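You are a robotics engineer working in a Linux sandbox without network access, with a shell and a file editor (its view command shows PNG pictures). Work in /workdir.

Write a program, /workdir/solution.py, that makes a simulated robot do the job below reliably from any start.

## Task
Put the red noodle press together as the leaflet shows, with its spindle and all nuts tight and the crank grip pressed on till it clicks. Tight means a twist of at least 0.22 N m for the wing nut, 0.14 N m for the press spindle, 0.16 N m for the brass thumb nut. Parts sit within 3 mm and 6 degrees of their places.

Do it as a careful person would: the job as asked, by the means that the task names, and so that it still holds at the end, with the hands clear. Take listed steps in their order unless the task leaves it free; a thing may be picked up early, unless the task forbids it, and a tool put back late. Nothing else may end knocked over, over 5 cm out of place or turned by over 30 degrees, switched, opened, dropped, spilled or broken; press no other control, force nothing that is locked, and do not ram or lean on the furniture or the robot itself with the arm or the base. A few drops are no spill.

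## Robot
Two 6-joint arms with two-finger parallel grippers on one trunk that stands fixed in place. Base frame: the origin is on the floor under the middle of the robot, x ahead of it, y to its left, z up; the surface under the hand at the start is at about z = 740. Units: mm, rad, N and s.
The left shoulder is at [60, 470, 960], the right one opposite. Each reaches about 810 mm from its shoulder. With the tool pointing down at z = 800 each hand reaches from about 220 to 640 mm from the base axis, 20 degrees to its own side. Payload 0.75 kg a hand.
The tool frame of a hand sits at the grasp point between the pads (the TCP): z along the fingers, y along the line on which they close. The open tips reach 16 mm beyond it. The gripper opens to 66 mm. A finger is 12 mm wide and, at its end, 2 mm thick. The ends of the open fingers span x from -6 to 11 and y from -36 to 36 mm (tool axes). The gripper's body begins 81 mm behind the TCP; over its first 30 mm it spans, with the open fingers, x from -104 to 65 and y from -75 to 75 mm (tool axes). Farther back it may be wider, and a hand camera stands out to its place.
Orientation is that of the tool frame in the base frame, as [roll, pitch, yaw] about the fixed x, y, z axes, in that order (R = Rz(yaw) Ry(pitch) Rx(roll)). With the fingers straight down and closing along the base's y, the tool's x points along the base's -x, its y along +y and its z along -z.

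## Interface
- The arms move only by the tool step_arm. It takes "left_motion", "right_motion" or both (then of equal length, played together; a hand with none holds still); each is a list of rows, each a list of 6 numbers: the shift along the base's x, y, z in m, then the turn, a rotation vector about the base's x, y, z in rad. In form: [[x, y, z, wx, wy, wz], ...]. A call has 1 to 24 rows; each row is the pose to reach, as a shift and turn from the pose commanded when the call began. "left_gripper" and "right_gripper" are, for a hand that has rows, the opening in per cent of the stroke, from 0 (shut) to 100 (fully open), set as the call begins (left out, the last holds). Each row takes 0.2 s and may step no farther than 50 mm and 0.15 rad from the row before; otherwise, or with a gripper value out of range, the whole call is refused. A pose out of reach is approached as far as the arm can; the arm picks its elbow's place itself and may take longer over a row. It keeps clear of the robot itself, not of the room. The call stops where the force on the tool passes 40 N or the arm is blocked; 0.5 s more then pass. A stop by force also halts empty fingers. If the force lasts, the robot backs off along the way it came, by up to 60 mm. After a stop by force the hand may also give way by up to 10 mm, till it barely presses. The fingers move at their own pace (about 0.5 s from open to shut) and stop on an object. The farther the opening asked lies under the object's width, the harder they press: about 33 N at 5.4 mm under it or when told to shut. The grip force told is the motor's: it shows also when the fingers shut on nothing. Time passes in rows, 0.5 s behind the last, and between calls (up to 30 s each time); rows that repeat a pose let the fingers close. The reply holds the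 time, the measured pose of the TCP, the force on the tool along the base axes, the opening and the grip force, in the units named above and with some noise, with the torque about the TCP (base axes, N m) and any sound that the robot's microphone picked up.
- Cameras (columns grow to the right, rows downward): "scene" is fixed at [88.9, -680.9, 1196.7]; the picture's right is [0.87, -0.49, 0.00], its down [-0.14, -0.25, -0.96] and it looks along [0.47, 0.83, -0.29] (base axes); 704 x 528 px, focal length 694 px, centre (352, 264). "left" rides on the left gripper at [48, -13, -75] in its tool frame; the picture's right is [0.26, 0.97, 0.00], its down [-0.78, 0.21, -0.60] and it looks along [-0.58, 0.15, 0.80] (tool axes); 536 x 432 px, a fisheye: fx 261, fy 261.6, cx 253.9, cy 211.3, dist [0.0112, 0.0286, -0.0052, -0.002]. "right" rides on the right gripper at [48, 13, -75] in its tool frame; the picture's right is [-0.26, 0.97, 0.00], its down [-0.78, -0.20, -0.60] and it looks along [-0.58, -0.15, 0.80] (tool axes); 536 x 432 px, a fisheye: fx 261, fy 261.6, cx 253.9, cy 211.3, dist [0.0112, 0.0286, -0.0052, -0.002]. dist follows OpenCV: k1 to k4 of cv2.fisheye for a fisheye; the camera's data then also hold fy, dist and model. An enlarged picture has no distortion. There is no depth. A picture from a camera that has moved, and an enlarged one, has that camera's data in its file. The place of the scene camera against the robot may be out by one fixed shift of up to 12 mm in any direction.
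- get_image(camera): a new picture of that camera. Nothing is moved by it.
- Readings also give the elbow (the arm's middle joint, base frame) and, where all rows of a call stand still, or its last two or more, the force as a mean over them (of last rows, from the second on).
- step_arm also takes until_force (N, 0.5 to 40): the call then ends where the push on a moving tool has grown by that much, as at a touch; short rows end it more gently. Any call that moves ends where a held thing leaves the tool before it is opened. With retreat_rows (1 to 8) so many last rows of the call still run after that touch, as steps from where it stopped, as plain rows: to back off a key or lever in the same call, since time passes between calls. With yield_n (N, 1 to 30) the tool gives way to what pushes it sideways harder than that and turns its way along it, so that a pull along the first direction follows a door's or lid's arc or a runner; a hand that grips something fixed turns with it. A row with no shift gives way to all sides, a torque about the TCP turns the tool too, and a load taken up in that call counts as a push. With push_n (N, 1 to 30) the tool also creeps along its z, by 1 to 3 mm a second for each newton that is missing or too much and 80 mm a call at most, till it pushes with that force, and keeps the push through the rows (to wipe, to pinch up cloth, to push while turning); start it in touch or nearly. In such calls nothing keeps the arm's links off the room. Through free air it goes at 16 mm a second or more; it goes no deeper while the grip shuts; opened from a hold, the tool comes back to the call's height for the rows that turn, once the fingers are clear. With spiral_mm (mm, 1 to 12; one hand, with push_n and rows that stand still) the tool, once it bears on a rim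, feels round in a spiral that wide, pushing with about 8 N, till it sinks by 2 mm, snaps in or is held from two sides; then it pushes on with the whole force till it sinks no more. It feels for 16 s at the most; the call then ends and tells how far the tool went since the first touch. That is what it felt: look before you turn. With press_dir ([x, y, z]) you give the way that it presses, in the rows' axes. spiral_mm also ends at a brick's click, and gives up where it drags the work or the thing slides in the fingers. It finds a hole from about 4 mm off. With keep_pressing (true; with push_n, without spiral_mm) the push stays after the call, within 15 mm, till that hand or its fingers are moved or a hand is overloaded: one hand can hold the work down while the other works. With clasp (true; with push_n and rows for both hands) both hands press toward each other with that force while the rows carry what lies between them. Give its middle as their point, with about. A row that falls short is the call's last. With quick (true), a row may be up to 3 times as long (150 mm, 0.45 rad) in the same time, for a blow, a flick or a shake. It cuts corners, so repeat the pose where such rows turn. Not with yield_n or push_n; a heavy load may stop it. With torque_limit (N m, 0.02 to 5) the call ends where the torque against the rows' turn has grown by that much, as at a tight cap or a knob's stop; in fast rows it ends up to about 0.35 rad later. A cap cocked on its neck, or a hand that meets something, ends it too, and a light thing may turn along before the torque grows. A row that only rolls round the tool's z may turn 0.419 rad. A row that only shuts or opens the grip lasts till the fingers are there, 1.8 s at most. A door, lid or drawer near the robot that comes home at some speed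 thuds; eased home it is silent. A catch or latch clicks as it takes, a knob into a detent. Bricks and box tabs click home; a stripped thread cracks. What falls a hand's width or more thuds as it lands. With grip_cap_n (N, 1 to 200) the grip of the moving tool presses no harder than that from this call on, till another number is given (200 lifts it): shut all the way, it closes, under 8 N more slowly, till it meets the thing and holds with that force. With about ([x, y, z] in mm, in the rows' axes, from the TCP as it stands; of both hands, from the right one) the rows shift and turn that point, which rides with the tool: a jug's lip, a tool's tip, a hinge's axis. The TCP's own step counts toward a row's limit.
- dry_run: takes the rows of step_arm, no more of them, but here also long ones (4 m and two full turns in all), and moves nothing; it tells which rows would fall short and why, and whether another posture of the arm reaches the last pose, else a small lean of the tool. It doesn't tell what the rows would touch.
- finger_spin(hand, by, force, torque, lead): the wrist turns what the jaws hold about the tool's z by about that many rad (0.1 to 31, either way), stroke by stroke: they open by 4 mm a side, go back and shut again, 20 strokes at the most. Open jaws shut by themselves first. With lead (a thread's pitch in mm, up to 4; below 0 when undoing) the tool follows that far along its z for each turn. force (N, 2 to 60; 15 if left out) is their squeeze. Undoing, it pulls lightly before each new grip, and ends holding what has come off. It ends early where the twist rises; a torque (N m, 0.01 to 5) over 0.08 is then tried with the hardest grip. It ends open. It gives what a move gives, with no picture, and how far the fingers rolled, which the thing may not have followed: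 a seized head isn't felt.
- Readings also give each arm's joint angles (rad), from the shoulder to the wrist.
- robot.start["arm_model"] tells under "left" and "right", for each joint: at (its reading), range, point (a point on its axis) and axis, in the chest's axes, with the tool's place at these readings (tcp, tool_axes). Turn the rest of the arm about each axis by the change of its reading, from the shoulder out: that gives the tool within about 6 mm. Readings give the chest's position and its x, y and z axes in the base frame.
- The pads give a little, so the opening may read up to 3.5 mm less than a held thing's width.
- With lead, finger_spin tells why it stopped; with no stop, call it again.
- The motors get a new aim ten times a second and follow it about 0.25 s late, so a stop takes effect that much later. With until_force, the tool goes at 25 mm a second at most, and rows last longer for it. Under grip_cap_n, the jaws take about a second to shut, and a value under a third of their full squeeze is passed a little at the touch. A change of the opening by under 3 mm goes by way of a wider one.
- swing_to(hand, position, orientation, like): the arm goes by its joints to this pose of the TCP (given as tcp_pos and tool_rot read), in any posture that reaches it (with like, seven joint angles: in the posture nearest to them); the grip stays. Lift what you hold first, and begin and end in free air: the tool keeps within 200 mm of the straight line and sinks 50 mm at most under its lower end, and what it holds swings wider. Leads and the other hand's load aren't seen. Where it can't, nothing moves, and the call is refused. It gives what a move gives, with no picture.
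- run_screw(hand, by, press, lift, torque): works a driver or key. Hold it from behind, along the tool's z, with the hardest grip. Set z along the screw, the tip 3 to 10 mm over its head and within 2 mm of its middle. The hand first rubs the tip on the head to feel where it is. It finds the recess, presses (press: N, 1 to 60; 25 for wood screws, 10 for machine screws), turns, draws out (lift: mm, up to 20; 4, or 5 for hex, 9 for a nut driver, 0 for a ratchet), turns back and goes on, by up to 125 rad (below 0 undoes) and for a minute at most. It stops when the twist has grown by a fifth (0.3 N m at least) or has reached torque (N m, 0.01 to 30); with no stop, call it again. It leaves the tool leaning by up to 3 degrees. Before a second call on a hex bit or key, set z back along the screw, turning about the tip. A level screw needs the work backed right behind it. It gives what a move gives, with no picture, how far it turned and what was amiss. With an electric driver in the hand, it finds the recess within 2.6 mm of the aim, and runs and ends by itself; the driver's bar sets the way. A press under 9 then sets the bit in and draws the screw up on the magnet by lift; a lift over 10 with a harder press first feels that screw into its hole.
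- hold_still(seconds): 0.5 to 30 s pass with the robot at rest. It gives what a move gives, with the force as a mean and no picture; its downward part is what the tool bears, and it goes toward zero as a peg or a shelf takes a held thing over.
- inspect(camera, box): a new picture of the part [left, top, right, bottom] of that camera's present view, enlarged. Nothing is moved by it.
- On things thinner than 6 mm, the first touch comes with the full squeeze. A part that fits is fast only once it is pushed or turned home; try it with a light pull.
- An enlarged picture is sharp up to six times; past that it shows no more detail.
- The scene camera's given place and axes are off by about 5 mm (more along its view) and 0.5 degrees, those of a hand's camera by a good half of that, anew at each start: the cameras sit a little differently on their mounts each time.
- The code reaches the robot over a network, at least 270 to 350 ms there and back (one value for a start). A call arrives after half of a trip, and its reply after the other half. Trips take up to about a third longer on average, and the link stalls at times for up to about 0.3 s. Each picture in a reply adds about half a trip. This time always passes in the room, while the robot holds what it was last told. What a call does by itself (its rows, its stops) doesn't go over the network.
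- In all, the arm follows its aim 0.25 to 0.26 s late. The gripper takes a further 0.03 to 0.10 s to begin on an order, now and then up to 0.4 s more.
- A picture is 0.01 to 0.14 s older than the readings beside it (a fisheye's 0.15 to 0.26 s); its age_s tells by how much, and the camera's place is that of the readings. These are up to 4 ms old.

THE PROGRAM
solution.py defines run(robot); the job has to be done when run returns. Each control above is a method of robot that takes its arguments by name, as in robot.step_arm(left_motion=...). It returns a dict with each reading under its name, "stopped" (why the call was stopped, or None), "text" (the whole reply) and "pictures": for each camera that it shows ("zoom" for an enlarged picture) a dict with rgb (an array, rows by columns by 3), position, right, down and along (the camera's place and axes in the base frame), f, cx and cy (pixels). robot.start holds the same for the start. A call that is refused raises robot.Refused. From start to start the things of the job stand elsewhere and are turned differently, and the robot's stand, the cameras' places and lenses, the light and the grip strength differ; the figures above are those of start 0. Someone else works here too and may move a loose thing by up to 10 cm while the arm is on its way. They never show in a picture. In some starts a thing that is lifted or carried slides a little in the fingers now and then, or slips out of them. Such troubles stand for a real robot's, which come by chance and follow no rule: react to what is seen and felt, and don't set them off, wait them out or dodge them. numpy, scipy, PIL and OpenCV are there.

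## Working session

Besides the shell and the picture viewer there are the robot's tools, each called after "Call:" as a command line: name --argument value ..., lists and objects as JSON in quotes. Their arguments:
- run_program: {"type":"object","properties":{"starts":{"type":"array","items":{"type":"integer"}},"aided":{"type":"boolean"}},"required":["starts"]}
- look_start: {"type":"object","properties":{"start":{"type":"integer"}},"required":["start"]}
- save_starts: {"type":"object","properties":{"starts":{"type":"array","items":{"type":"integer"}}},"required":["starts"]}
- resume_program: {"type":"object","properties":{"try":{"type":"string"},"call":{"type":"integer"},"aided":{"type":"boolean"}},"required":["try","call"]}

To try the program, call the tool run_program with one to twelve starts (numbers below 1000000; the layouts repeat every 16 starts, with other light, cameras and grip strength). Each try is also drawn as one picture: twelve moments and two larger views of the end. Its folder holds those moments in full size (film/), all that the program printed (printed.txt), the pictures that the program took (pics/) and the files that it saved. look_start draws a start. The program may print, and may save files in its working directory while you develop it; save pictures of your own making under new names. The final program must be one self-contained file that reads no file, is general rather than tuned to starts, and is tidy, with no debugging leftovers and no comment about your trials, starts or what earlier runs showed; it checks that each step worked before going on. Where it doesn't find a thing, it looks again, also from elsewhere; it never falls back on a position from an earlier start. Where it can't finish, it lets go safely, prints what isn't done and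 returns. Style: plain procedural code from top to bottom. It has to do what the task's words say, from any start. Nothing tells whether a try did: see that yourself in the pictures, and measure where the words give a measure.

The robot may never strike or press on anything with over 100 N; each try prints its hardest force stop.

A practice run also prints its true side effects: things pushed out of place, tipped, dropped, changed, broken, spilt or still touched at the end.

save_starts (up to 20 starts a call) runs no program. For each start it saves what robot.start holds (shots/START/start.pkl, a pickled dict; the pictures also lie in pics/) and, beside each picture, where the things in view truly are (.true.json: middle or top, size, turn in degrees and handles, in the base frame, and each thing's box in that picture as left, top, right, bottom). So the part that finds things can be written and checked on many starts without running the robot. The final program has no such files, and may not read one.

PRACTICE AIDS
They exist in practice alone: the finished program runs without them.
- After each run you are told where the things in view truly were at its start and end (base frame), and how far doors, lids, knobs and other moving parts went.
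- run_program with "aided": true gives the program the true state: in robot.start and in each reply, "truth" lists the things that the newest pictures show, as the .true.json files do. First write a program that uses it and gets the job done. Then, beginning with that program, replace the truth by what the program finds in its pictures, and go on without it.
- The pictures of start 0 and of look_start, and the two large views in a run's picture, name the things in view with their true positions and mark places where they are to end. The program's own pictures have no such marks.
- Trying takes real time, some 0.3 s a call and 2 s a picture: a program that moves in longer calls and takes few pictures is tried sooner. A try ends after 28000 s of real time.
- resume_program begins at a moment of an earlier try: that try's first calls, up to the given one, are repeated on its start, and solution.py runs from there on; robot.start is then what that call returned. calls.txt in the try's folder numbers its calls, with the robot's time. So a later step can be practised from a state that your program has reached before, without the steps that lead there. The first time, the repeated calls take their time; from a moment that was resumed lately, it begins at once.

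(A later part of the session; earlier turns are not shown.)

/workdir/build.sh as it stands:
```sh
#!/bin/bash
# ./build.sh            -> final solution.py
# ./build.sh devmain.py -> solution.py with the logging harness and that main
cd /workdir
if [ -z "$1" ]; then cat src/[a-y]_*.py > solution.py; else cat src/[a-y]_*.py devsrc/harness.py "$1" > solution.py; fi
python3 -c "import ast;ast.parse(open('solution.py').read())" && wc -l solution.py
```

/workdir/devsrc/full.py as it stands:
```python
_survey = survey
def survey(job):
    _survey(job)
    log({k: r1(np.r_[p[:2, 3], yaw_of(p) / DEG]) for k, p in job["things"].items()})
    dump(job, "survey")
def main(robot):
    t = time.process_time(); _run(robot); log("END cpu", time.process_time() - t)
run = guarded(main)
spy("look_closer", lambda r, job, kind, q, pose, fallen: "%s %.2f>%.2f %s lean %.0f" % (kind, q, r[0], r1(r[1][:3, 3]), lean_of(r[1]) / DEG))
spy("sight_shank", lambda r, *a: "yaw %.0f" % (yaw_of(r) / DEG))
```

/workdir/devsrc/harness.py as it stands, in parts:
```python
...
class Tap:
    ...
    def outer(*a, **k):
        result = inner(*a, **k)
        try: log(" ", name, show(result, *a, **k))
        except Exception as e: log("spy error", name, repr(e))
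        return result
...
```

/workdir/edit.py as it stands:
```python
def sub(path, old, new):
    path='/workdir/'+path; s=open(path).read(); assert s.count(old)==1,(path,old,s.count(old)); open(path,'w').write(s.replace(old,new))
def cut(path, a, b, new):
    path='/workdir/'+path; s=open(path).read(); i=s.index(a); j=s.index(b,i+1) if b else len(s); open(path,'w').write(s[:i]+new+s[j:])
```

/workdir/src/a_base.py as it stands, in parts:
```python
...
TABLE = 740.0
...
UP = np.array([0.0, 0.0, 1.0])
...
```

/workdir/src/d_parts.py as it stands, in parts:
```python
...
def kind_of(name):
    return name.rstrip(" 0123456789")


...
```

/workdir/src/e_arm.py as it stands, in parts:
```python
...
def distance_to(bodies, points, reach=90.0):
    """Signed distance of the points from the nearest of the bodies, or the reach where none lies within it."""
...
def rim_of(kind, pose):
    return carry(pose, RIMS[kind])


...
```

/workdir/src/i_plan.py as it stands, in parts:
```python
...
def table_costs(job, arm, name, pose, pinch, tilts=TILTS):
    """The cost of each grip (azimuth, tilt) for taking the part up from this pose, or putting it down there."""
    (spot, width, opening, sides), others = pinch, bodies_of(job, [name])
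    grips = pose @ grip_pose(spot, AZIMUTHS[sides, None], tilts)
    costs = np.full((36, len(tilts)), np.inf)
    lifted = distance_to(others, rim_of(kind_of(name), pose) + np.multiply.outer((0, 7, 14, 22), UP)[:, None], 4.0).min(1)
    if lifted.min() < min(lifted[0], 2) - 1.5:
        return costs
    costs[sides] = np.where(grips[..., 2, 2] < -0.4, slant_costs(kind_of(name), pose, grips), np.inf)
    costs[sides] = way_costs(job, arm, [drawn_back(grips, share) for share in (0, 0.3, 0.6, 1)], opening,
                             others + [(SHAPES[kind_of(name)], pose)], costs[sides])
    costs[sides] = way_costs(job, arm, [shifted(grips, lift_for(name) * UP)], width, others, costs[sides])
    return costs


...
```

```bash
cd /workdir && cat dry.py
```

```text
exec(open('/workdir/dev.py').read())
NOTE=[]
def drive(job, arm, path, opening=None, wait=0, since=None, push=0.0, **o):
    path, job["last arm"] = np.reshape(path, (-1, 6)), arm
    if len(path):
        if not in_range(path).all(): NOTE.append('RANGE(%s)'%sys._getframe(2).f_code.co_name)
        if path[:,2].min()<0.62: NOTE.append('ELB')
        arm["read"] = path[-1] - arm["offsets"]
    if opening is not None: arm["opening"] = opening or DRY["width"]
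    return {"stopped": None}
DRY={"width":0}
def photograph(*a,**k): return {}
def sight_part(job, arm, name): return True
def holding(*a): return True
def sight_load(*a): pass
def aim_load(job, arm, seat): return seat @ inverse(arm["load"][1])
def lower(job, arm, goal, start, end): drive(job, arm, joints_for(arm, shifted(goal, max(end,0) * UP))); return 0
def press_on(job, arm, goal): job["heard"]="snap"
def sight_seated(job, arm, name):
    p=seat_of(job,name); job["things"][name]=upright(*p[:3,3],yaw_of(job["things"][name]) if name!="spindle" else rng.uniform(0,6)); return True
def screw_down(job, arm, name):
    kind=kind_of(name); R=stroke_ranges(job,name); NOTE.append('/'.join('%s%.0f'%(h[0],r[2]/DEG) for h,r in R.items()))
    for h,r in R.items():
        DRY["width"]=GRIPS[kind][1]; change_hands(job,arm,job["arms"][h],kind,turning_grip(kind,job["things"][name][:3,3],r[1],r[0])); arm=job["arms"][h]
    draw_back(job, arm)
_take=take
def take(job, move):
    name=move["name"]; DRY["width"]=move["pinch"][1]; p=job["things"][name]@move["grip"]; z=p[:3,2]
    NOTE.append('[%.1f]'%table_costs(job,move['arm'],name,job['things'][name],move['pinch'],ANY_TILTS).min()+(name[:2]+'@')*(name!=DRY['name'])+'%s%.0f/%.0f%s:%.1f'%(move['arm']['hand'][0],np.arctan2(z[1],z[0])/DEG,np.arccos(-z[2])/DEG,'f'*int(p[2,0]>0.05),move['cost'])); _take(job, move)
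def follow(job, arm, name, shift):
    job["things"][name] = shifted(job["things"][name], shift); side=np.sign(arm["shoulder"][1]); spot=job["things"][name][:3,3]
    pose=viewpoint(job, arm, spot * (1, 1, 0) + TABLE * UP, 240, 0.95, -0.5*side)
    NOTE.append('%s(%.0f,%.0f)%s'%(name[:2],spot[0],spot[1],'NOVIEW'*(pose is None)))
    if pose is not None: travel(job,arm,pose)
def dry_job(s,seed=0):
    global rng
    rng=np.random.default_rng(seed*100+s); job=true_job(s); job.update(fitted=[],cleared=[],misses=[],touched=set(),heard="",chance=np.random.default_rng(0))
    if seed:
        shift=np.r_[rng.normal(0,4,2),0]
        for k in job["things"]: job["things"][k]=shifted(job["things"][k],shift+(k not in("spindle","block"))*np.r_[rng.normal(0,1,2),0])
    for arm in job["arms"].values():
        arm["offsets"]=rng.normal(0,1,6)*(.02,.02,.02,.05,.03,.03)*(seed>0); arm["read"]=joints_for(arm,rest_pose(arm))-arm["offsets"]; arm["opening"]=66; job["last arm"]=arm
    return job
if __name__=="__main__" and len(sys.argv)>1:
  for arg in sys.argv[1:]:
    s,seed=(list(map(int,arg.split('.')))+[0])[:2]; job=dry_job(s,seed); t=time.time(); txt=''
    for name in PARTS:
        NOTE.clear(); DRY["name"]=name; t1=time.time()
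        try: add_part(job,name)
        except Setback as e:
            NOTE.append('FAIL '+str(e)[:18]); job['things'][name]=seat_of(job,name)
            for arm in job["arms"].values(): arm["load"]=None; arm["read"]=joints_for(arm,rest_pose(arm))-arm["offsets"]
        job['fitted']+=[name]*(name not in job['fitted']); line=' |'+name[:2]+name[-1]+' '+' '.join(dict.fromkeys(NOTE))
        import os
        if os.environ.get('ALL') or 'FAIL' in line or 'RANGE' in line or '@' in line or '(' in line or time.time()-t1>20: txt+=line+('(%.0fs)'%(time.time()-t1))*(time.time()-t1>20)
    print(arg,'%.0fs'%(time.time()-t),txt,flush=True)
```

```bash
cd /workdir && python3 - <<'E'
from edit import *
sub('src/i_plan.py','''    lifted = distance_to(others, rim_of(kind_of(name), pose) + np.multiply.outer((0, 7, 14, 22), UP)[:, None], 4.0).min(1)
    if lifted.min() < min(lifted[0], 2) - 1.5:
        return costs
''','''    rim = rim_of(kind_of(name), pose)
    lifted = distance_to(others, rim + np.multiply.outer((0, 7, 14, 22), UP)[:, None], 4.0).min(1)
    if rim[:, 2].min() < TABLE + 2 and lifted.min() < min(lifted[0], 2) - 1.5:
        return costs
''')
E
./build.sh devsrc/full.py; (python3 dry.py 0 1 2 3 4 5 6 7 > /tmp/dA.txt 2>&1 &) ; timeout 560 python3 dry.py 8 9 10 11 12 13 14 15; cat /tmp/dA.txt
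```

```text
2428 solution.py
8 33s  |sie [0.8]ri@l-44/0:3.0 [0.6]l99/10:1.4 |wi1 [0.6]sp@l-0/63:8.8 wi(596,165) wi(593,194) wi(591,223) wi(588,252) wi(586,281) [0.7]l-99/28:2.3 l140
9 28s  |rig [0.7]ba@l-17/10:7.6 [0.6]sp@l-0/63:4.6 ri(602,195) ri(622,239) [0.9]l-78/42:2.2
10 27s  |rig [0.7]ba@l-25/10:8.0 [0.9]sp@l-30/63:5.0 ri(631,79) ri(627,127) [1.0]l-68/48:2.3
11 29s  |spe [0.6]r-40/63:6.4 th(620,5) th(640,-23) th(643,-58) th(646,-92) [0.9]l-40/48:1.2 l115/r50
12 23s 
13 13s 
14 19s  |whl [2.0]r54/48:4.1 RANGE(travel) ELB
15 141s  |wi2 [0.6]sp@r110/63:6.8 wi(560,-47) wi(543,-23) wi(517,-11) wi(515,18) wi(488,30) wi(462,42) wi(436,55) [0.7]l-6/28:2.3 l130/r15(49s) |spe [0.6]r110/63:8.1 wh(583,44) wh(559,27) wh(587,-12) wh(594,3) [0.6]l-20/35:1.0 l140(77s)
0 28s  |rig [0.6]sp@r-40/63:7.8 ri(622,34) ri(626,-14) ri(630,-62) ri(640,-75) ri(641,-92) ri(646,-140) [1.0]r51/35:5.7 [0.8]l10/42:2.0
1 18s 
2 37s  |wi2 [0.9]sp@l-30/63:11.4 wi(642,40) wi(630,14) wi(632,-15) [0.6]sp@r-40/63:5.3 wi(603,-18) wi(606,-47) [1.0]r71/48:3.3 l85/r85(23s)
3 27s  |pin [0.6]sp@r130/63:16.0 pi(621,18) pi(619,43) [1.1]l-69/48:2.5 |wi1 [0.6]sp@r130/63:5.5 wi(633,-71) wi(649,-78) wi(651,-107) [1.1]r20/35:5.1 RANGE(travel) ELB l100/r75
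4 33s  |sie [0.6]r107/42:1.9 RANGE(slide_in) RANGE(let_go)
5 30s  |sie [0.7]wi@l-10/10:3.0 [0.6]l74/10:1.4 |spe [0.9]l-30/63:7.6 th(633,78) ELB th(613,106) [0.9]l-40/48:1.2 l115/r50
6 40s  |spe [0.6]r-40/63:9.1 cr(605,19) cr(621,12) cr(637,-12) cr(609,-15) cr(611,-44) [0.9]l-40/48:1.2 l115/r50
7 32s  |spe [0.9]l-30/63:11.8 th(611,68) th(591,96) th(588,131) th(603,162) [0.9]l-40/48:1.2 l115/r50
```

```bash
cd /workdir && cat src/l_rake.py src/m_job.py
```

```text
# ---------------------------------------------------------------- making room
# Behind the stand the fingers don't reach the table, but the spindle, held as a stick, does.

# Where the stick can be set into a part to drag it, and the room it has there; other parts are pushed.
HOOKS = {"ring": ([(0, 0, 1.5)], 16), "sieve": ([(0, 0, 7)], 26),
         "wheel": ([(18.6 * a, 18.6 * b, 1.5) for a, b in SQUARE], 7)}
PUSH_GAP = 8.0
RAKE_WAYS = turning(2, AZIMUTHS[::3] + 5 * DEG)[:, :3, 0]
# The stick's tip goes ahead, so that it tips nothing over; it may also lean aside, at a cost.
LEANS = np.array([(8, 0, 0), (8, 20, 0.4), (8, -20, 0.4), (24, 0, 0.5), (22, 22, 0.8), (22, -22, 0.8)])
STICK_LEANS = np.array([[frame(turn=(ahead * np.cross(way, UP) + aside * way) * DEG) for ahead, aside, _ in LEANS]
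                        for way in RAKE_WAYS])


def without(job, *names):
    return {**job, "things": {name: pose for name, pose in job["things"].items() if name not in names}}


def in_its_turn(job, name):
    """The job with just those loose things on the table that will be there when this part is due."""
    things = {"spindle": shifted(job["things"]["block"], 4 * UP), **job["things"]}
    return without({**job, "things": things}, *to_do(job)[:to_do(job).index(name)])


def taking_cost(job, name):
    kind, pose, job = kind_of(name), job["things"][name], in_its_turn(job, name)
    return min(table_costs(job, arm, name, pose, pinch, TILTS if standing(pose) else ANY_TILTS).min()
               for pinch in [main_pinch(kind)] + PINCHES.get(kind, []) for arm in job["arms"].values())


def handy(job, name):
    """Whether a hand can take the part up from the table with some room to spare."""
    return taking_cost(job, name) < 3.2


def openness(job, name, spot):
    """From how many sides a hand could take the part up at this spot."""
    (middle, _, opening, _), job = GRIPS[kind_of(name)], in_its_turn(job, name)
    grips = shifted(grip_pose(middle * UP, AZIMUTHS[:, None], TILTS[4:7]), spot * (1, 1, 0) + TABLE * UP)
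    costs = [way_costs(job, arm, [grips, drawn_back(grips)], opening, bodies_of(job, [name])) for arm in job["arms"].values()]
    return np.interp(np.min(costs, 2), (1.2, 2.5), (1, 0)).sum(1).max()


def stick_starts(kind, pose):
    """Where the stick's tip may come down (choice, way, 3), and how far it goes before the part moves."""
    if kind in HOOKS:
        return carry(pose, HOOKS[kind][0])[:, None] + 0 * RAKE_WAYS, HOOKS[kind][1]
    middle = carry(pose, middle_of(SHAPES[kind])) * (1, 1, 0) + (TABLE + 1.5) * UP
    rim = rim_of(kind, pose) - middle
    behind = np.where(abs(np.cross(RAKE_WAYS[:, None], rim)[..., 2]) < 12, -RAKE_WAYS @ rim.T, 0).max(1)
    return (middle - (behind[:, None] + 5 + PUSH_GAP) * RAKE_WAYS)[None], PUSH_GAP


def rake_strokes(job, arm, name, pose, held, run):
    """(cost, the part's shift, the tool's poses) for each way in which this hand can rake the part so far."""
    kind, others = kind_of(name), bodies_of(job, [name, "spindle"])
    shifts, (starts, gap), rim = RAKE_WAYS * run, stick_starts(kind, pose), rim_of(kind, pose)
    rims = rim + np.multiply.outer((0, 0.5, 1), shifts)[:, :, None]
    x, y, _ = np.moveaxis(carry(inverse(job["things"]["stand"]), rims), -1, 0)
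    room = np.minimum.reduce([distance_to(others, rims, 20.0), 170 - x, x + 285, 290 - abs(y)]).min(-1)
    ends, rise = starts + shifts + gap * RAKE_WAYS, (rim[:, 2].max() - TABLE + 14) * UP
    tips = np.stack([starts + rise, starts, ends, ends + rise - 4 * RAKE_WAYS])[..., None, None, :]
    sticks = tips[1:3] + np.arange(5, 100, 10)[:, None] * STICK_LEANS[:, :, None, :3, 2]
    free = (distance_to(others, sticks, 11.0).min((0, -1)) > 10) & (room.min(0) > min(room[0, 0] - 0.5, 5))[:, None]
    turns = turning(2, np.arctan2(*(pose[:3, 3] - arm["shoulder"])[1::-1]) + np.arange(-6, 7) * 10 * DEG)
    poses = shifted(STICK_LEANS[:, :, None] @ turns @ turning(2, -yaw_of(inverse(held))) @ inverse(held), tips + UP)
    costs = np.where(free, LEANS[:, 2], np.inf)[..., None] + np.zeros(len(turns))
    costs += way_costs(job, arm, list(poses), GRIPS["spindle"][1], others + [(SHAPES[kind], pose)], costs)
    best = [np.unravel_index(costs[:, way].argmin(), costs[:, way].shape) for way in range(len(shifts))]
    return [(costs[choice, way, lean, side] + 3 / max(room[2, way], 2), shifts[way], poses[:, choice, way, lean, side])
            for way, (choice, lean, side) in enumerate(best) if np.isfinite(costs[choice, way, lean, side])]


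def stick_moves(job):
    """For each hand that can, the move that takes the spindle from its block with the flattest grip, and back."""
    pose, pinch, moves = levelled(job["things"]["spindle"], 0 * UP), main_pinch("spindle"), {}
    for hand, arm in job["arms"].items():
        for tilt, costs in zip(TILTS, table_costs(job, arm, "spindle", pose, pinch).T):
            if costs.min() < 1.5:
                moves[hand] = {"name": "spindle", "arm": arm, "pinch": pinch, "pose": pose, "final": False,
                               "grip": grip_pose(pinch[0], AZIMUTHS[costs.argmin()], tilt)}
    return moves


def plan_rake(job, name, moves, busy=None):
    """Search for the cheapest series of strokes to an open place; returns the first one's move, with its poses."""
    start, seen, sides, best = job["things"][name], set(), {}, {"cost": np.inf}
    longest = 48 if kind_of(name) in HOOKS else 21 + GRIPS[kind_of(name)][1] / 2
    queue = [(3.0 * (hand != busy), 0 * UP, hand, None) for hand in moves]
    while queue and len(seen) < 250:
        cost, shift, hand, first = queue.pop(np.argmin([entry[0] for entry in queue]))
        cell = tuple(np.rint(shift[:2] / 14))
        if cost >= best["cost"] or (cell, hand) in seen:
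            continue
        seen.add((cell, hand))
        if cell not in sides:
            sides[cell] = openness(job, name, start[:3, 3] + shift)
        if first and sides[cell] > sides[0, 0] + 0.5:
            best = cheapest([best, {**first, "cost": cost + 0.4 * max(6 - sides[cell], 0) ** 2}])
        if sides[cell] < 6 or not first:
            queue += [(cost + 3, shift, other, first) for other in moves if other != hand]
            queue += [(cost + toll, shift + step, hand, first or {**moves[hand], "stroke": poses, "shift": step})
                      for run in (longest, 0.6 * longest, 0.35 * longest)[:1 if first else 3] for toll, step, poses in rake_strokes(
                          job, moves[hand]["arm"], name, shifted(start, shift), inverse(moves[hand]["grip"]), run)]
    return best


def follow(job, arm, name, shift):
    """Find the raked part anew, which should have gone by this shift."""
    expected, views, side = shifted(job["things"][name], shift), [], np.sign(arm["shoulder"][1])
    x, y, _ = carry(expected, middle_of(SHAPES[kind_of(name)]))
    for elevation, swing, spread in ((0.95, -0.5, 0.42), (0.8, -0.8, 0.5), (1.1, 0.0, 0.5), (0.9, 0.5, 0.55)):
        job["things"][name] = expected
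        view = view_from(job, arm, np.array([x, y, TABLE + 15]), 500 * spread + 30, elevation, side * swing, spread=spread)
        views += [view] if view else []
        del job["things"][name]
        search(job, [name], views, table_grid(x - 100, x + 100, y - 100, y + 100, 4.0), len(views) > 1 or not standing(expected))
        if name in job["things"]:
            return
    raise Setback("the %s isn't seen where it was raked" % kind_of(name))


def rake(job, name, move):
    """Take the spindle and drag or push the part with it, for as long as this hand is the best for it."""
    arm, moves, shift = move["arm"], stick_moves(job), 0 * UP
    take(job, move)
    job["touched"].add(name)
    for _ in range(10):
        follow(job, arm, name, shift)
        if taking_cost(job, name) < (3.2 if openness(job, name, job["things"][name][:3, 3]) > 4 else 1.1):
            break
        plan = plan_rake(job, name, moves, arm["hand"])
        if plan.get("arm") is not arm:
            break
        travel(job, arm, plan["stroke"][0])
        look_at_load(job, arm)
        check_hold(job, arm)
        tip, shift = arm["load"][1][:3, 3], plan["shift"]
        slip = carry(plan["stroke"][1], inverse(move["grip"])[:3, 3]) - carry(plan["stroke"][1], tip)
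        _, start, end, above = shifted(plan["stroke"], slip)
        glide(job, arm, shifted(start, 5 * UP), 6.0)
        settle(job, arm, start, 1.2, tip, 3)
        go(job, arm, np.r_[straight(arm, start, end, 5.0), straight(arm, end, above, 8.0)])


def ready(job, name):
    """Whether the part is handy and, if it is the next one, has a good way to a seat that overhangs no other."""
    if name == "sieve":
        shadow = rim_of(name, seat_of(job, name)) * (1, 1, 0) + (TABLE + 3) * UP
        if distance_to(bodies_of(job, ["stand", name]), shadow).min() < 5:
            return False
    return handy(job, name) and (name != to_do(job)[0] or plan_move(job, name)["cost"] < 10)


def raking_move(job, name):
    if name == "spindle" or "spindle" in job["fitted"] or "spindle" not in job["things"] or handy(job, name):
        return cheapest([])
    return plan_rake(job, name, stick_moves(job))


def make_room(job, name):
    """Take up a neighbour that is in the part's way, or rake the part out; False if neither would help."""
    if "spindle" in job["things"] and "spindle" not in job["fitted"] and not standing(job["things"]["spindle"]):
        best = aside_move(job, "spindle")
    else:
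        best = raking_move(job, name)
    spots = np.array([job["things"][name][:3, 3]] + [job["things"]["stand"][:3, 3]] * (name == "sieve"))
    for other in to_do(job):
        if other in job["things"] and other not in (name, "spindle") and length(spots - job["things"][other][:3, 3]).min() < 170:
            trial = without(job, other)
            cost = 3 + (0 if ready(trial, name) else raking_move(trial, name)["cost"])
            if cost < best["cost"]:
                move = aside_move(job, other)
                best = {**move, "cost": cost} if np.isfinite(move["cost"]) else best
    if "stroke" in best:
        rake(job, name, best)
    elif np.isfinite(best["cost"]):
        take(job, best)
    return np.isfinite(best["cost"])


# ---------------------------------------------------------------- the job

def carrier(job):
    return next((arm for arm in job["arms"].values() if arm["load"]), None)


def near_seat(job, name):
    gap = (job["things"].get(name, np.eye(4)) - seat_of(job, name))[:3, 3]
    return length(gap[:2]) < (55 if name == "sieve" else 12) and -15 < gap[2] < SEATS[name][2] + 25


def take_next(job, name):
    """Take up the part, or whatever has to be moved first; the spindle rakes for later parts before it is fitted."""
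    for other in [name] + list(PARTS[-3:]) * (name == "spindle"):
        job["move"] = {"name": other}
        if other not in job["things"]:
            raise Setback("the %s isn't found" % kind_of(other))
        if job["cleared"].count(other) < 6 and not ready(job, other) and make_room(job, other):
            job["cleared"].append(other)
            return
    job["move"], move = {"name": name}, plan_move(job, name)
    if np.isinf(move["cost"]):
        raise Setback("no grip can bring the %s to its seat" % kind_of(name))
    take(job, move)


def bring(job, name):
    """Take the part up, by way of a handier place if need be; returns the arm and the pose to give it."""
    for _ in range(12):
        if not carrier(job):
            take_next(job, name)
        if job["move"]["final"]:
            return carrier(job), job["move"]["pose"]
        put_down(job, carrier(job), job["move"]["pose"])
    raise Setback("the %s can't be brought into a good grip" % kind_of(name))


def add_part(job, name):
    """Do what is left to do for this part, and check that it sits as it should."""
    kind = kind_of(name)
    if not (near_seat(job, name) and (kind in THREADS or seated(job, name))):
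        arm, seat = bring(job, name)
        job["heard"] = ""
        goal = slide_in(job, arm, seat) if name == "sieve" else fit_part(job, arm, seat)
        if name == "crank grip":
            press_on(job, arm, goal)
        if kind in THREADS:
            start_thread(job, arm, goal)
        else:
            let_go(job, arm)
    if kind in THREADS:
        screw_down(job, job["last arm"], name)
    if not sight_seated(job, job["last arm"], name):
        raise Setback("the %s isn't seen in its seat" % kind)
    if not seated(job, name):
        raise Setback("the %s isn't home" % kind)
    pose, seat, play = job["things"][name], seat_of(job, name)[:3, 3], 1.9 if name == "barrel" else 0.6
    job["things"][name] = upright(*(seat + np.clip(pose[:3, 3] - seat, -play, play) * (1, 1, 0)), yaw_of(pose))
    job["fitted"].append(name)


def back_off(job, arm):
    if clearance(job, arm, joints_now(arm), arm["opening"], bodies_of(job), arm["load"]) < 10:
        draw_back(job, arm)


def look_at_seat(job, name):
    """Look from two sides whether the part is on the press."""
    spot = job["things"][name][:3, 3]
    for arm in (job["last arm"], other_arm(job, job["last arm"])):
        pose = viewpoint(job, arm, spot, 170, job["chance"].uniform(0.35, 0.65), job["chance"].uniform(-0.4, 0.4))
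        if pose is not None:
            travel(job, arm, pose, STROKE)
            if sight_seated(job, arm, name):
                return True
    return False


def check_sieve(job):
    """The sieve lies loose on the stand; if two looks show it knocked out of its seat, it is to be fitted again."""
    if "sieve" not in job["fitted"]:
        return
    home, job["move"] = job["things"]["sieve"], {"name": "sieve"}
    if all(look_at_seat(job, "sieve") and not seated(job, "sieve") for _ in range(2)):
        job["fitted"].remove("sieve")
    else:
        job["things"]["sieve"] = home


def release(job, arm, opening):
    """Open the fingers at least so far, where they are, and take the hand away from what is near."""
    if arm["load"]:
        job["things"][arm["load"][0]], arm["load"] = tool_now(arm) @ arm["load"][1], None
    if arm["opening"] < opening - 5:
        drive(job, arm, [], opening, wait=1)
    back_off(job, arm)


def recover(job, repeated):
    """After a setback, free the hands and make sure where the part is that they dealt with."""
    name, arm = job["move"]["name"], carrier(job)
    if arm and holding(arm):
        if arm["unseen"] < 2:
            if arm["opening"] < arm["pinch"][1] - 5:
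                look_at_load(job, arm)
            back_off(job, arm)
            if repeated or askew(job, arm):
                job["move"].update(pose=spare_place(job, arm), final=False)
            return
        feel_down(job, arm)
    for each in job["arms"].values():
        release(job, each, release_opening(kind_of(name), stroke_opening(kind_of(name)) - 9))
    if name in job["fitted"]:
        return
    due = name == to_do(job)[0]
    if not (due and near_seat(job, name) and look_at_seat(job, name)):
        find_again(job, name)
    if due and name not in job["things"]:
        job["things"][name] = seat_of(job, name)
        if not look_at_seat(job, name):
            del job["things"][name]
    if arm:
        check_sieve(job)


def assemble(job):
    survey(job)
    setbacks, troubled = [], False
    while to_do(job) and setbacks.count(to_do(job)[0]) < 12:
        name = to_do(job)[0]
        try:
            if troubled:
                recover(job, setbacks.count(name) % 3 == 2)
            troubled = False
            add_part(job, to_do(job)[0])
            if not to_do(job):
                check_sieve(job)
        except (Setback, job["robot"].Refused) as setback:
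            print("%s: %s" % (name, setback))
            setbacks, troubled = setbacks + [name], True


def clear_hands(job):
    """Set down whatever is still held and take both hands away."""
    for arm in sorted(job["arms"].values(), key=lambda arm: arm is not carrier(job)):
        for _ in range(3):
            try:
                if holding(arm) and arm["unseen"]:
                    feel_down(job, arm)
                elif holding(arm):
                    put_down(job, arm, spare_place(job, arm))
                release(job, arm, 45)
                park(job, arm)
                break
            except (Setback, job["robot"].Refused) as setback:
                print(setback)


def run(robot):
    job = start_job(robot)
    try:
        assemble(job)
    except (Setback, robot.Refused) as setback:
        print(setback)
    clear_hands(job)
    print("Not done: " + ", ".join(to_do(job)) if to_do(job) else "The noodle press is put together.")
```

```bash
cd /workdir && cat ev.sh; for s in 97 100 102 107 109 111; do echo == $s; grep -h -E "SETBACK|STOPPED|FORCED|setback" runs/028_start$s/log.txt | cut -c1-170 | head -14; done; cat devsrc/full.py
```

```text
#!/bin/bash
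# ev.sh RUN_start lo hi : main events
grep -v "fit in\|examine\|settle\|lower\|set_grip\|turn \|sight_on_thread\|feel_round\|look_closer\|== saved\|stroke_ranges" runs/$1/log.txt | grep "^ *[0-9][0-9]* *[0-9.][0-9.]* " | awk -v lo=$2 -v hi=$3 '$1>=lo && $1<=hi' | sed 's/\.[0-9] / /; s/ \[0.0, 0.0, -\?[0-9.]*\]//g; s/\.[0-9]\([],]\)/\1/g; s/, /,/g' | cut -c1-${4:-130}
== 97
  73  182.8 FORCED INVERSION
== 100
== 102
  52  131.7 STOPPED stopped in row 3 (left hand): the force on the tool passed its limit at 41 N (the readings are from after the stop); the commanded pose is now the mea
 132  292.8 FORCED DROP ring [349.6, 245.9, 821.4] [6.2, -1.7, 13.8]
 216  452.0 FORCED NUDGE
== 107
  80  193.8 FORCED DROP die [318.4, 165.0, 768.1] [22.9, -7.1, 19.2]
 126  287.3 STOPPED stopped in row 4 (left hand): the held thing left the tool; the commanded pose is now the measured one
== 109
  70  161.6 FORCED DROP die [329.2, 229.4, 767.0] [24.6, -6.3, 17.4]
 172  344.9 FORCED NUDGE
== 111
 110  240.1 FORCED DROP barrel [621.0, 152.9, 867.1] [-27.9, -4.2, 0.2]
 272  623.6 STOPPED stopped in row 4 (left hand): the held thing left the tool; the commanded pose is now the measured one
_survey = survey
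def survey(job):
    _survey(job)
    log({k: r1(np.r_[p[:2, 3], yaw_of(p) / DEG]) for k, p in job["things"].items()})
    dump(job, "survey")
def main(robot):
    t = time.process_time(); _run(robot); log("END cpu", time.process_time() - t)
run = guarded(main)
spy("look_closer", lambda r, job, kind, q, pose, fallen: "%s %.2f>%.2f %s lean %.0f" % (kind, q, r[0], r1(r[1][:3, 3]), lean_of(r[1]) / DEG))
spy("sight_shank", lambda r, *a: "yaw %.0f" % (yaw_of(r) / DEG))
```

```bash
cd /workdir && cat src/f_move.py
```

```text
# ---------------------------------------------------------------- moving
# An arm's true joints are its readings plus fixed offsets, which are found from pictures.
# Its soft motors are aimed past the goal by their sag and, in the way they turn, their friction.

FRICTION = np.array([0.0053, 0.011, 0.009, 0.0025, 0.003, 0.004])
SOFTNESS = np.array([0, 0.033, 0.035, 0.12, 0.07, 0.27]) / 1000
HAND_WEIGHT = 4.5


class Setback(Exception):
    """A step didn't work out; the text tells what was seen or felt."""


def sag(arm, joints, middle=(-12, 0, -125)):
    """How far the joints give under the hand's weight, or under as much at another point of the tool."""
    frames = links(arm, joints)
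    weight = frames[-1][..., :3, :] @ (*middle, 1)
    return SOFTNESS * np.stack([(np.cross(weight - pose[..., :3, 3], -UP) * pose[..., :3, axis]).sum(-1)
                                for pose, axis in zip(frames, JOINT_AXES)], -1)


def take_readings(job, reply):
    for hand, arm in job["arms"].items():
        read = np.array(reply[hand + "_joint angles"])[[0, 1, 3, 4, 5, 6]] * arm["signs"]
        pose = frame(reply[hand + "_tcp_pos"], Rotation.from_euler("xyz", reply[hand + "_tool_rot"]).as_rotvec())
        finer = joints_for(arm, pose)
        arm["read"] = finer if abs(finer - read).max() < 0.02 else read
        arm["opening"] = reply[hand + "_gripper_width"]
        arm["force"], arm["moment"] = np.array(reply[hand + "_force"]), np.array(reply[hand + "_moment"])
    job["heard"] += str(reply.get("heard", ""))
    return reply


def joints_now(arm):
    return arm["read"] + arm["offsets"]


def tool_now(arm):
    return tool_at(arm, joints_now(arm))


def forget_aim(arm):
    """After a stop the motors' aim is only roughly known; the next free move tells it better."""
    arm["aim"] = arm["read"] - sag(arm, arm["read"])
    arm["drag"], arm["drift"], arm["trust"] = np.zeros(6), np.zeros(6), 0.15


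def short_rows(arm, start, end):
    """The joints from after start to end, in steps that the robot takes as one row each."""
    a, b = tool_at(arm, start), tool_at(arm, end)
    if length((b - a)[:3, 3]) < 48 and length(rotation_vector(b @ inverse(a))) < 0.147:
        return [end]
    return short_rows(arm, start, (start + end) / 2) + short_rows(arm, (start + end) / 2, end)


def drive(job, arm, path, opening=None, wait=0, since=None, push=0.0):
    """Run through the true joints of the path, a row each, after wait rows for the fingers to move.

    In touch with something the arm lags behind, so since gives the goal of the move before,
    and push the force (N) with which the fingertips are to bear down, for each row or for all.
    """
    path, job["last arm"] = np.reshape(path, (-1, 6)), arm
    aims, before = [arm["aim"]] * wait, joints_now(arm) if since is None else since
    for joints, force in zip(path, np.broadcast_to(push, len(path))):
        arm["drag"] = np.clip(arm["drag"] + (joints - before) / 0.0016, -1, 1)
        give = sag(arm, joints) - sag(arm, joints, TIP) * force / HAND_WEIGHT
        aims.append(joints - arm["offsets"] - give + FRICTION * arm["drag"] - arm["drift"])
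        before = joints
    if abs(np.diff([arm["aim"]] + aims, axis=0)).max(initial=0) > 2.5:
        raise Setback("the %s wrist can't turn that far" % arm["hand"])
    grip = {} if opening is None else {arm["hand"] + "_gripper": float(np.clip(100 * opening / STROKE, 0, 100))}
    rows = [row for start, end in zip([arm["aim"]] + aims, aims) for row in short_rows(arm, start, end)]
    while rows:
        origin, batch, rows = tool_at(arm, arm["aim"]), rows[:24], rows[24:]
        motion = [np.r_[(pose - origin)[:3, 3] / 1000, rotation_vector(pose @ inverse(origin))].tolist()
                  for pose in tool_at(arm, np.array(batch))]
        reply = take_readings(job, job["robot"].step_arm(**{arm["hand"] + "_motion": motion}, **grip))
        arm["aim"] = batch[-1]
        if "as far as the arm can" in reply["text"]:
            reply["stopped"] = reply["stopped"] or "out of reach"
        if reply["stopped"]:
            forget_aim(arm)
            return reply
    if since is None and len(path):
        surprise = arm["read"] - sag(arm, arm["read"]) - arm["aim"] + FRICTION * arm["drag"] - arm["drift"]
        arm["drift"] += surprise - arm["trust"] * np.clip(surprise, -0.01, 0.01)
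        arm["trust"] = min(arm["trust"] + 0.25, 0.65)
    return reply


def go(job, arm, path, opening=None, wait=0, since=None, push=0.0):
    """Drive a path on which nothing should stop the hand."""
    reply = drive(job, arm, path, opening, wait, since, push)
    if reply["stopped"]:
        raise Setback("the %s hand was stopped: %s" % (arm["hand"], reply["stopped"]))
    if arm["load"] and opening is None and arm["opening"] < arm["width"] - 4:
        arm["width"] = arm["opening"]
        raise Setback("the %s has shifted in the fingers" % kind_of(arm["load"][0]))


def straight(arm, start, end, step=12.0):
    """The joints along the straight way between two poses of the tool, the start left out."""
    shift, turn = (end - start)[:3, 3], rotation_vector(end @ inverse(start))
    count = int(max(length(shift), 250 * length(turn)) / step) + 1
    return joints_for(arm, np.array([about(start[:3, 3], shift * k / count, turn * k / count) @ start
                                     for k in range(1, count + 1)]))


def along_path(path, scale, marks):
    """The joints at these marks of a scale that runs along the path."""
    return np.stack([np.interp(marks, scale, joint) for joint in path.T], 1)


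def kept_level(arm, path):
    """The path with the tool tilted so that its load doesn't sway on the way, if the arm can do so."""
    poses = tool_at(arm, path)
    ups = (poses[:, :3, :3] @ np.linspace(poses[0, 2, :3], poses[-1, 2, :3], len(path))[..., None])[..., 0]
    axes = np.cross(ups, UP)
    turns = axes * (np.arctan2(length(axes), ups[:, 2]) / (length(axes) + 1e-12))[:, None]
    poses[:, :3, :3] = Rotation.from_rotvec(turns).as_matrix() @ poses[:, :3, :3]
    level = joints_for(arm, poses)
    smooth = abs(np.diff(level, axis=0)).max() < 4 * abs(path[1] - path[0]).max()
    return level if smooth and in_range(level).all() and level[:, 2].min() > min(path[:, 2].min() - 0.01, 0.85) else path


def sweep(arm, start, end, step):
    """Evenly spaced joints from start to end, so that the tool goes about step mm between them."""
    path = np.linspace(start, end, 17)
    path = kept_level(arm, path) if arm["load"] else path
    poses = tool_at(arm, path)
    turns = Rotation.from_matrix(poses[1:, :3, :3] @ np.swapaxes(poses[:-1, :3, :3], 1, 2)).magnitude()
    legs = np.maximum.reduce([length(np.diff(poses[:, :3, 3], axis=0)), 310 * turns, 150 * abs(np.diff(path, axis=0)).max(1)])
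    gone = np.r_[0, np.cumsum(legs)]
    return along_path(path, gone, np.linspace(0, gone[-1], int(gone[-1] / step) + 2)[1:])


def glide(job, arm, pose, step):
    go(job, arm, straight(arm, tool_now(arm), pose, step))


def settle(job, arm, pose, within, point=(0, 0, 8), tries=6):
    """Go to the pose in free air and nudge till the given point of the tool is about that near."""
    for attempt in range(tries):
        glide(job, arm, pose, 8.0)
        miss = length((carry(tool_now(arm), point) - carry(pose, point)) * (1, 1, 0.6))
        if miss < within + 0.1 * attempt:
            break
        if miss > 5 and attempt > 1:
            raise Setback("the %s hand stays %.0f mm off its goal" % (arm["hand"], miss))


def clear_chain(job, arm, stops, opening, tolls):
    """The shortest chain of clear legs from the first of the stops to the second, or None.

    Each leg tried gets a toll: 1 if it has ample room, 1.6 if it is tight, and 0 if it is barred.
    """
    bodies = bodies_of(job)
    room = clearance(job, arm, stops, opening, bodies, arm["load"])
    costs = length((stops[:, None] - stops) * (500, 450, 350, 120, 200, 100)) + 60
    costs[2:][room[2:] < min(7, room[:2].min())] = 0
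    for leg, toll in tolls.items():
        costs[leg] *= toll
    for _ in range(250):
        way, previous = dijkstra(costs, indices=0, return_predecessors=True)
        if np.isinf(way[1]):
            break
        chain = [1]
        while chain[0]:
            chain.insert(0, previous[chain[0]])
        legs = [leg for leg in zip(chain, chain[1:]) if leg not in tolls]
        if not legs:
            return stops[chain]
        for a, b in legs:
            path = sweep(arm, stops[a], stops[b], 10)
            gone, along = 10 * np.arange(1, len(path) + 1), clearance(job, arm, path, opening, bodies, arm["load"])
            ample, tight = (np.all(along > np.minimum(np.minimum(room[a] + rise * gone, room[b] + rise * (gone[-1] - gone))
                                                      - 2.5, most)) for rise, most in ((0.1, 18), (0.025, 11)))
            tolls[a, b] = 1 if ample else 1.6 * tight
            costs[a, b] *= tolls[a, b]
    return None


def route(job, arm, goal, opening):
    """Waypoints in joints from here to the goal that keep clear of everything known."""
    stops = [joints_now(arm), goal]
    ends, poses = tool_at(arm, np.array(stops)), []
    for pose in ends:
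        inward, back = (arm["shoulder"] - pose[:3, 3]) * (1, 1, 0), -pose[:3, 2] * (1, 1, 0)
        poses += [shifted(pose, shift) for shift in (
            40 * UP, 125 * UP, 80 * UP - 40 * pose[:3, 2], 30 * UP - 90 * pose[:3, 2], 120 * back, (-70, 0, 0), (-120, 0, 30),
            (-170, 0, 90), 160 * UP + 0.1 * inward, 280 * UP + 0.25 * inward, 60 * UP + 0.25 * inward)]
    poses += [shifted(heading(0, 0.3), (x, y * arm["shoulder"][1], 1080)) for x in (220, 330) for y in (0.2, 0.7)]
    chance, tolls = job["chance"], {}
    for spread in (30, 50, 80, 120, 0):
        stops += [joints for joints in joints_for(arm, np.array(poses)) if in_range(joints)]
        chain = clear_chain(job, arm, np.array(stops), opening, tolls)
        if chain is not None:
            return chain
        poses = [about(pose[:3, 3], spread * chance.normal((-0.5, 0, 0.7), 0.8), spread * chance.normal(0, 0.003, 3)) @ pose
                 for pose in ends for _ in range(25)]
    raise Setback("there is no clear way for the hand")


def travel(job, arm, pose, opening=None):
    """Take the tool to the pose by a clear way, the slower the less room there is, with the other arm out of it."""
    if length((pose - rest_pose(arm))[:3, 3]) > 1:
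        park(job, other_arm(job, arm))
    widest = max(arm["opening"], opening or 0)
    stops = route(job, arm, joints_for(arm, pose), widest)
    path = np.concatenate([stops[:1]] + [sweep(arm, a, b, 4.0) for a, b in zip(stops, stops[1:])])
    pace = np.clip(1.5 * clearance(job, arm, path, widest, bodies_of(job), arm["load"]), 12, 24 if arm["load"] else 36)
    rows = np.cumsum(4.0 / pace) - 4.0 / pace[0]
    marks = np.r_[np.arange(1, rows[-1] - 0.6), np.maximum(rows[-1] - (0.3, 0.05, 0), 0)]
    go(job, arm, along_path(path, rows, marks), opening)


def park(job, arm):
    if length((tool_now(arm) - rest_pose(arm))[:3, 3]) > 40:
        travel(job, arm, rest_pose(arm))


def start_job(robot):
    job = {"robot": robot, "arms": {}, "things": {}, "fitted": [], "cleared": [], "misses": [], "touched": set(),
           "headroom": 180, "heard": "", "chance": np.random.default_rng(0)}
    for hand in HANDS:
        job["arms"][hand] = {
            "hand": hand, "signs": np.array([-1, 1, 1, -1, 1, -1]) if hand == "left" else np.ones(6),
            "shoulder": np.add(robot.start["arm_model"][hand]["point"][1], robot.start["chest position"]).round(),
            "offsets": np.zeros(6), "mount": np.eye(4), "sightings": [], "finger sightings": [], "load": None}
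    take_readings(job, robot.start)
    for hand, arm in job["arms"].items():
        arm["lens"] = inverse(tool_at(arm, arm["read"])) @ prepare(robot.start["pictures"][hand])["pose"]
        arm["optics"] = {key: value for key, value in robot.start["pictures"][hand].items() if key != "rgb"}
        forget_aim(arm)
        arm["trust"] = 0.65
    return job
```

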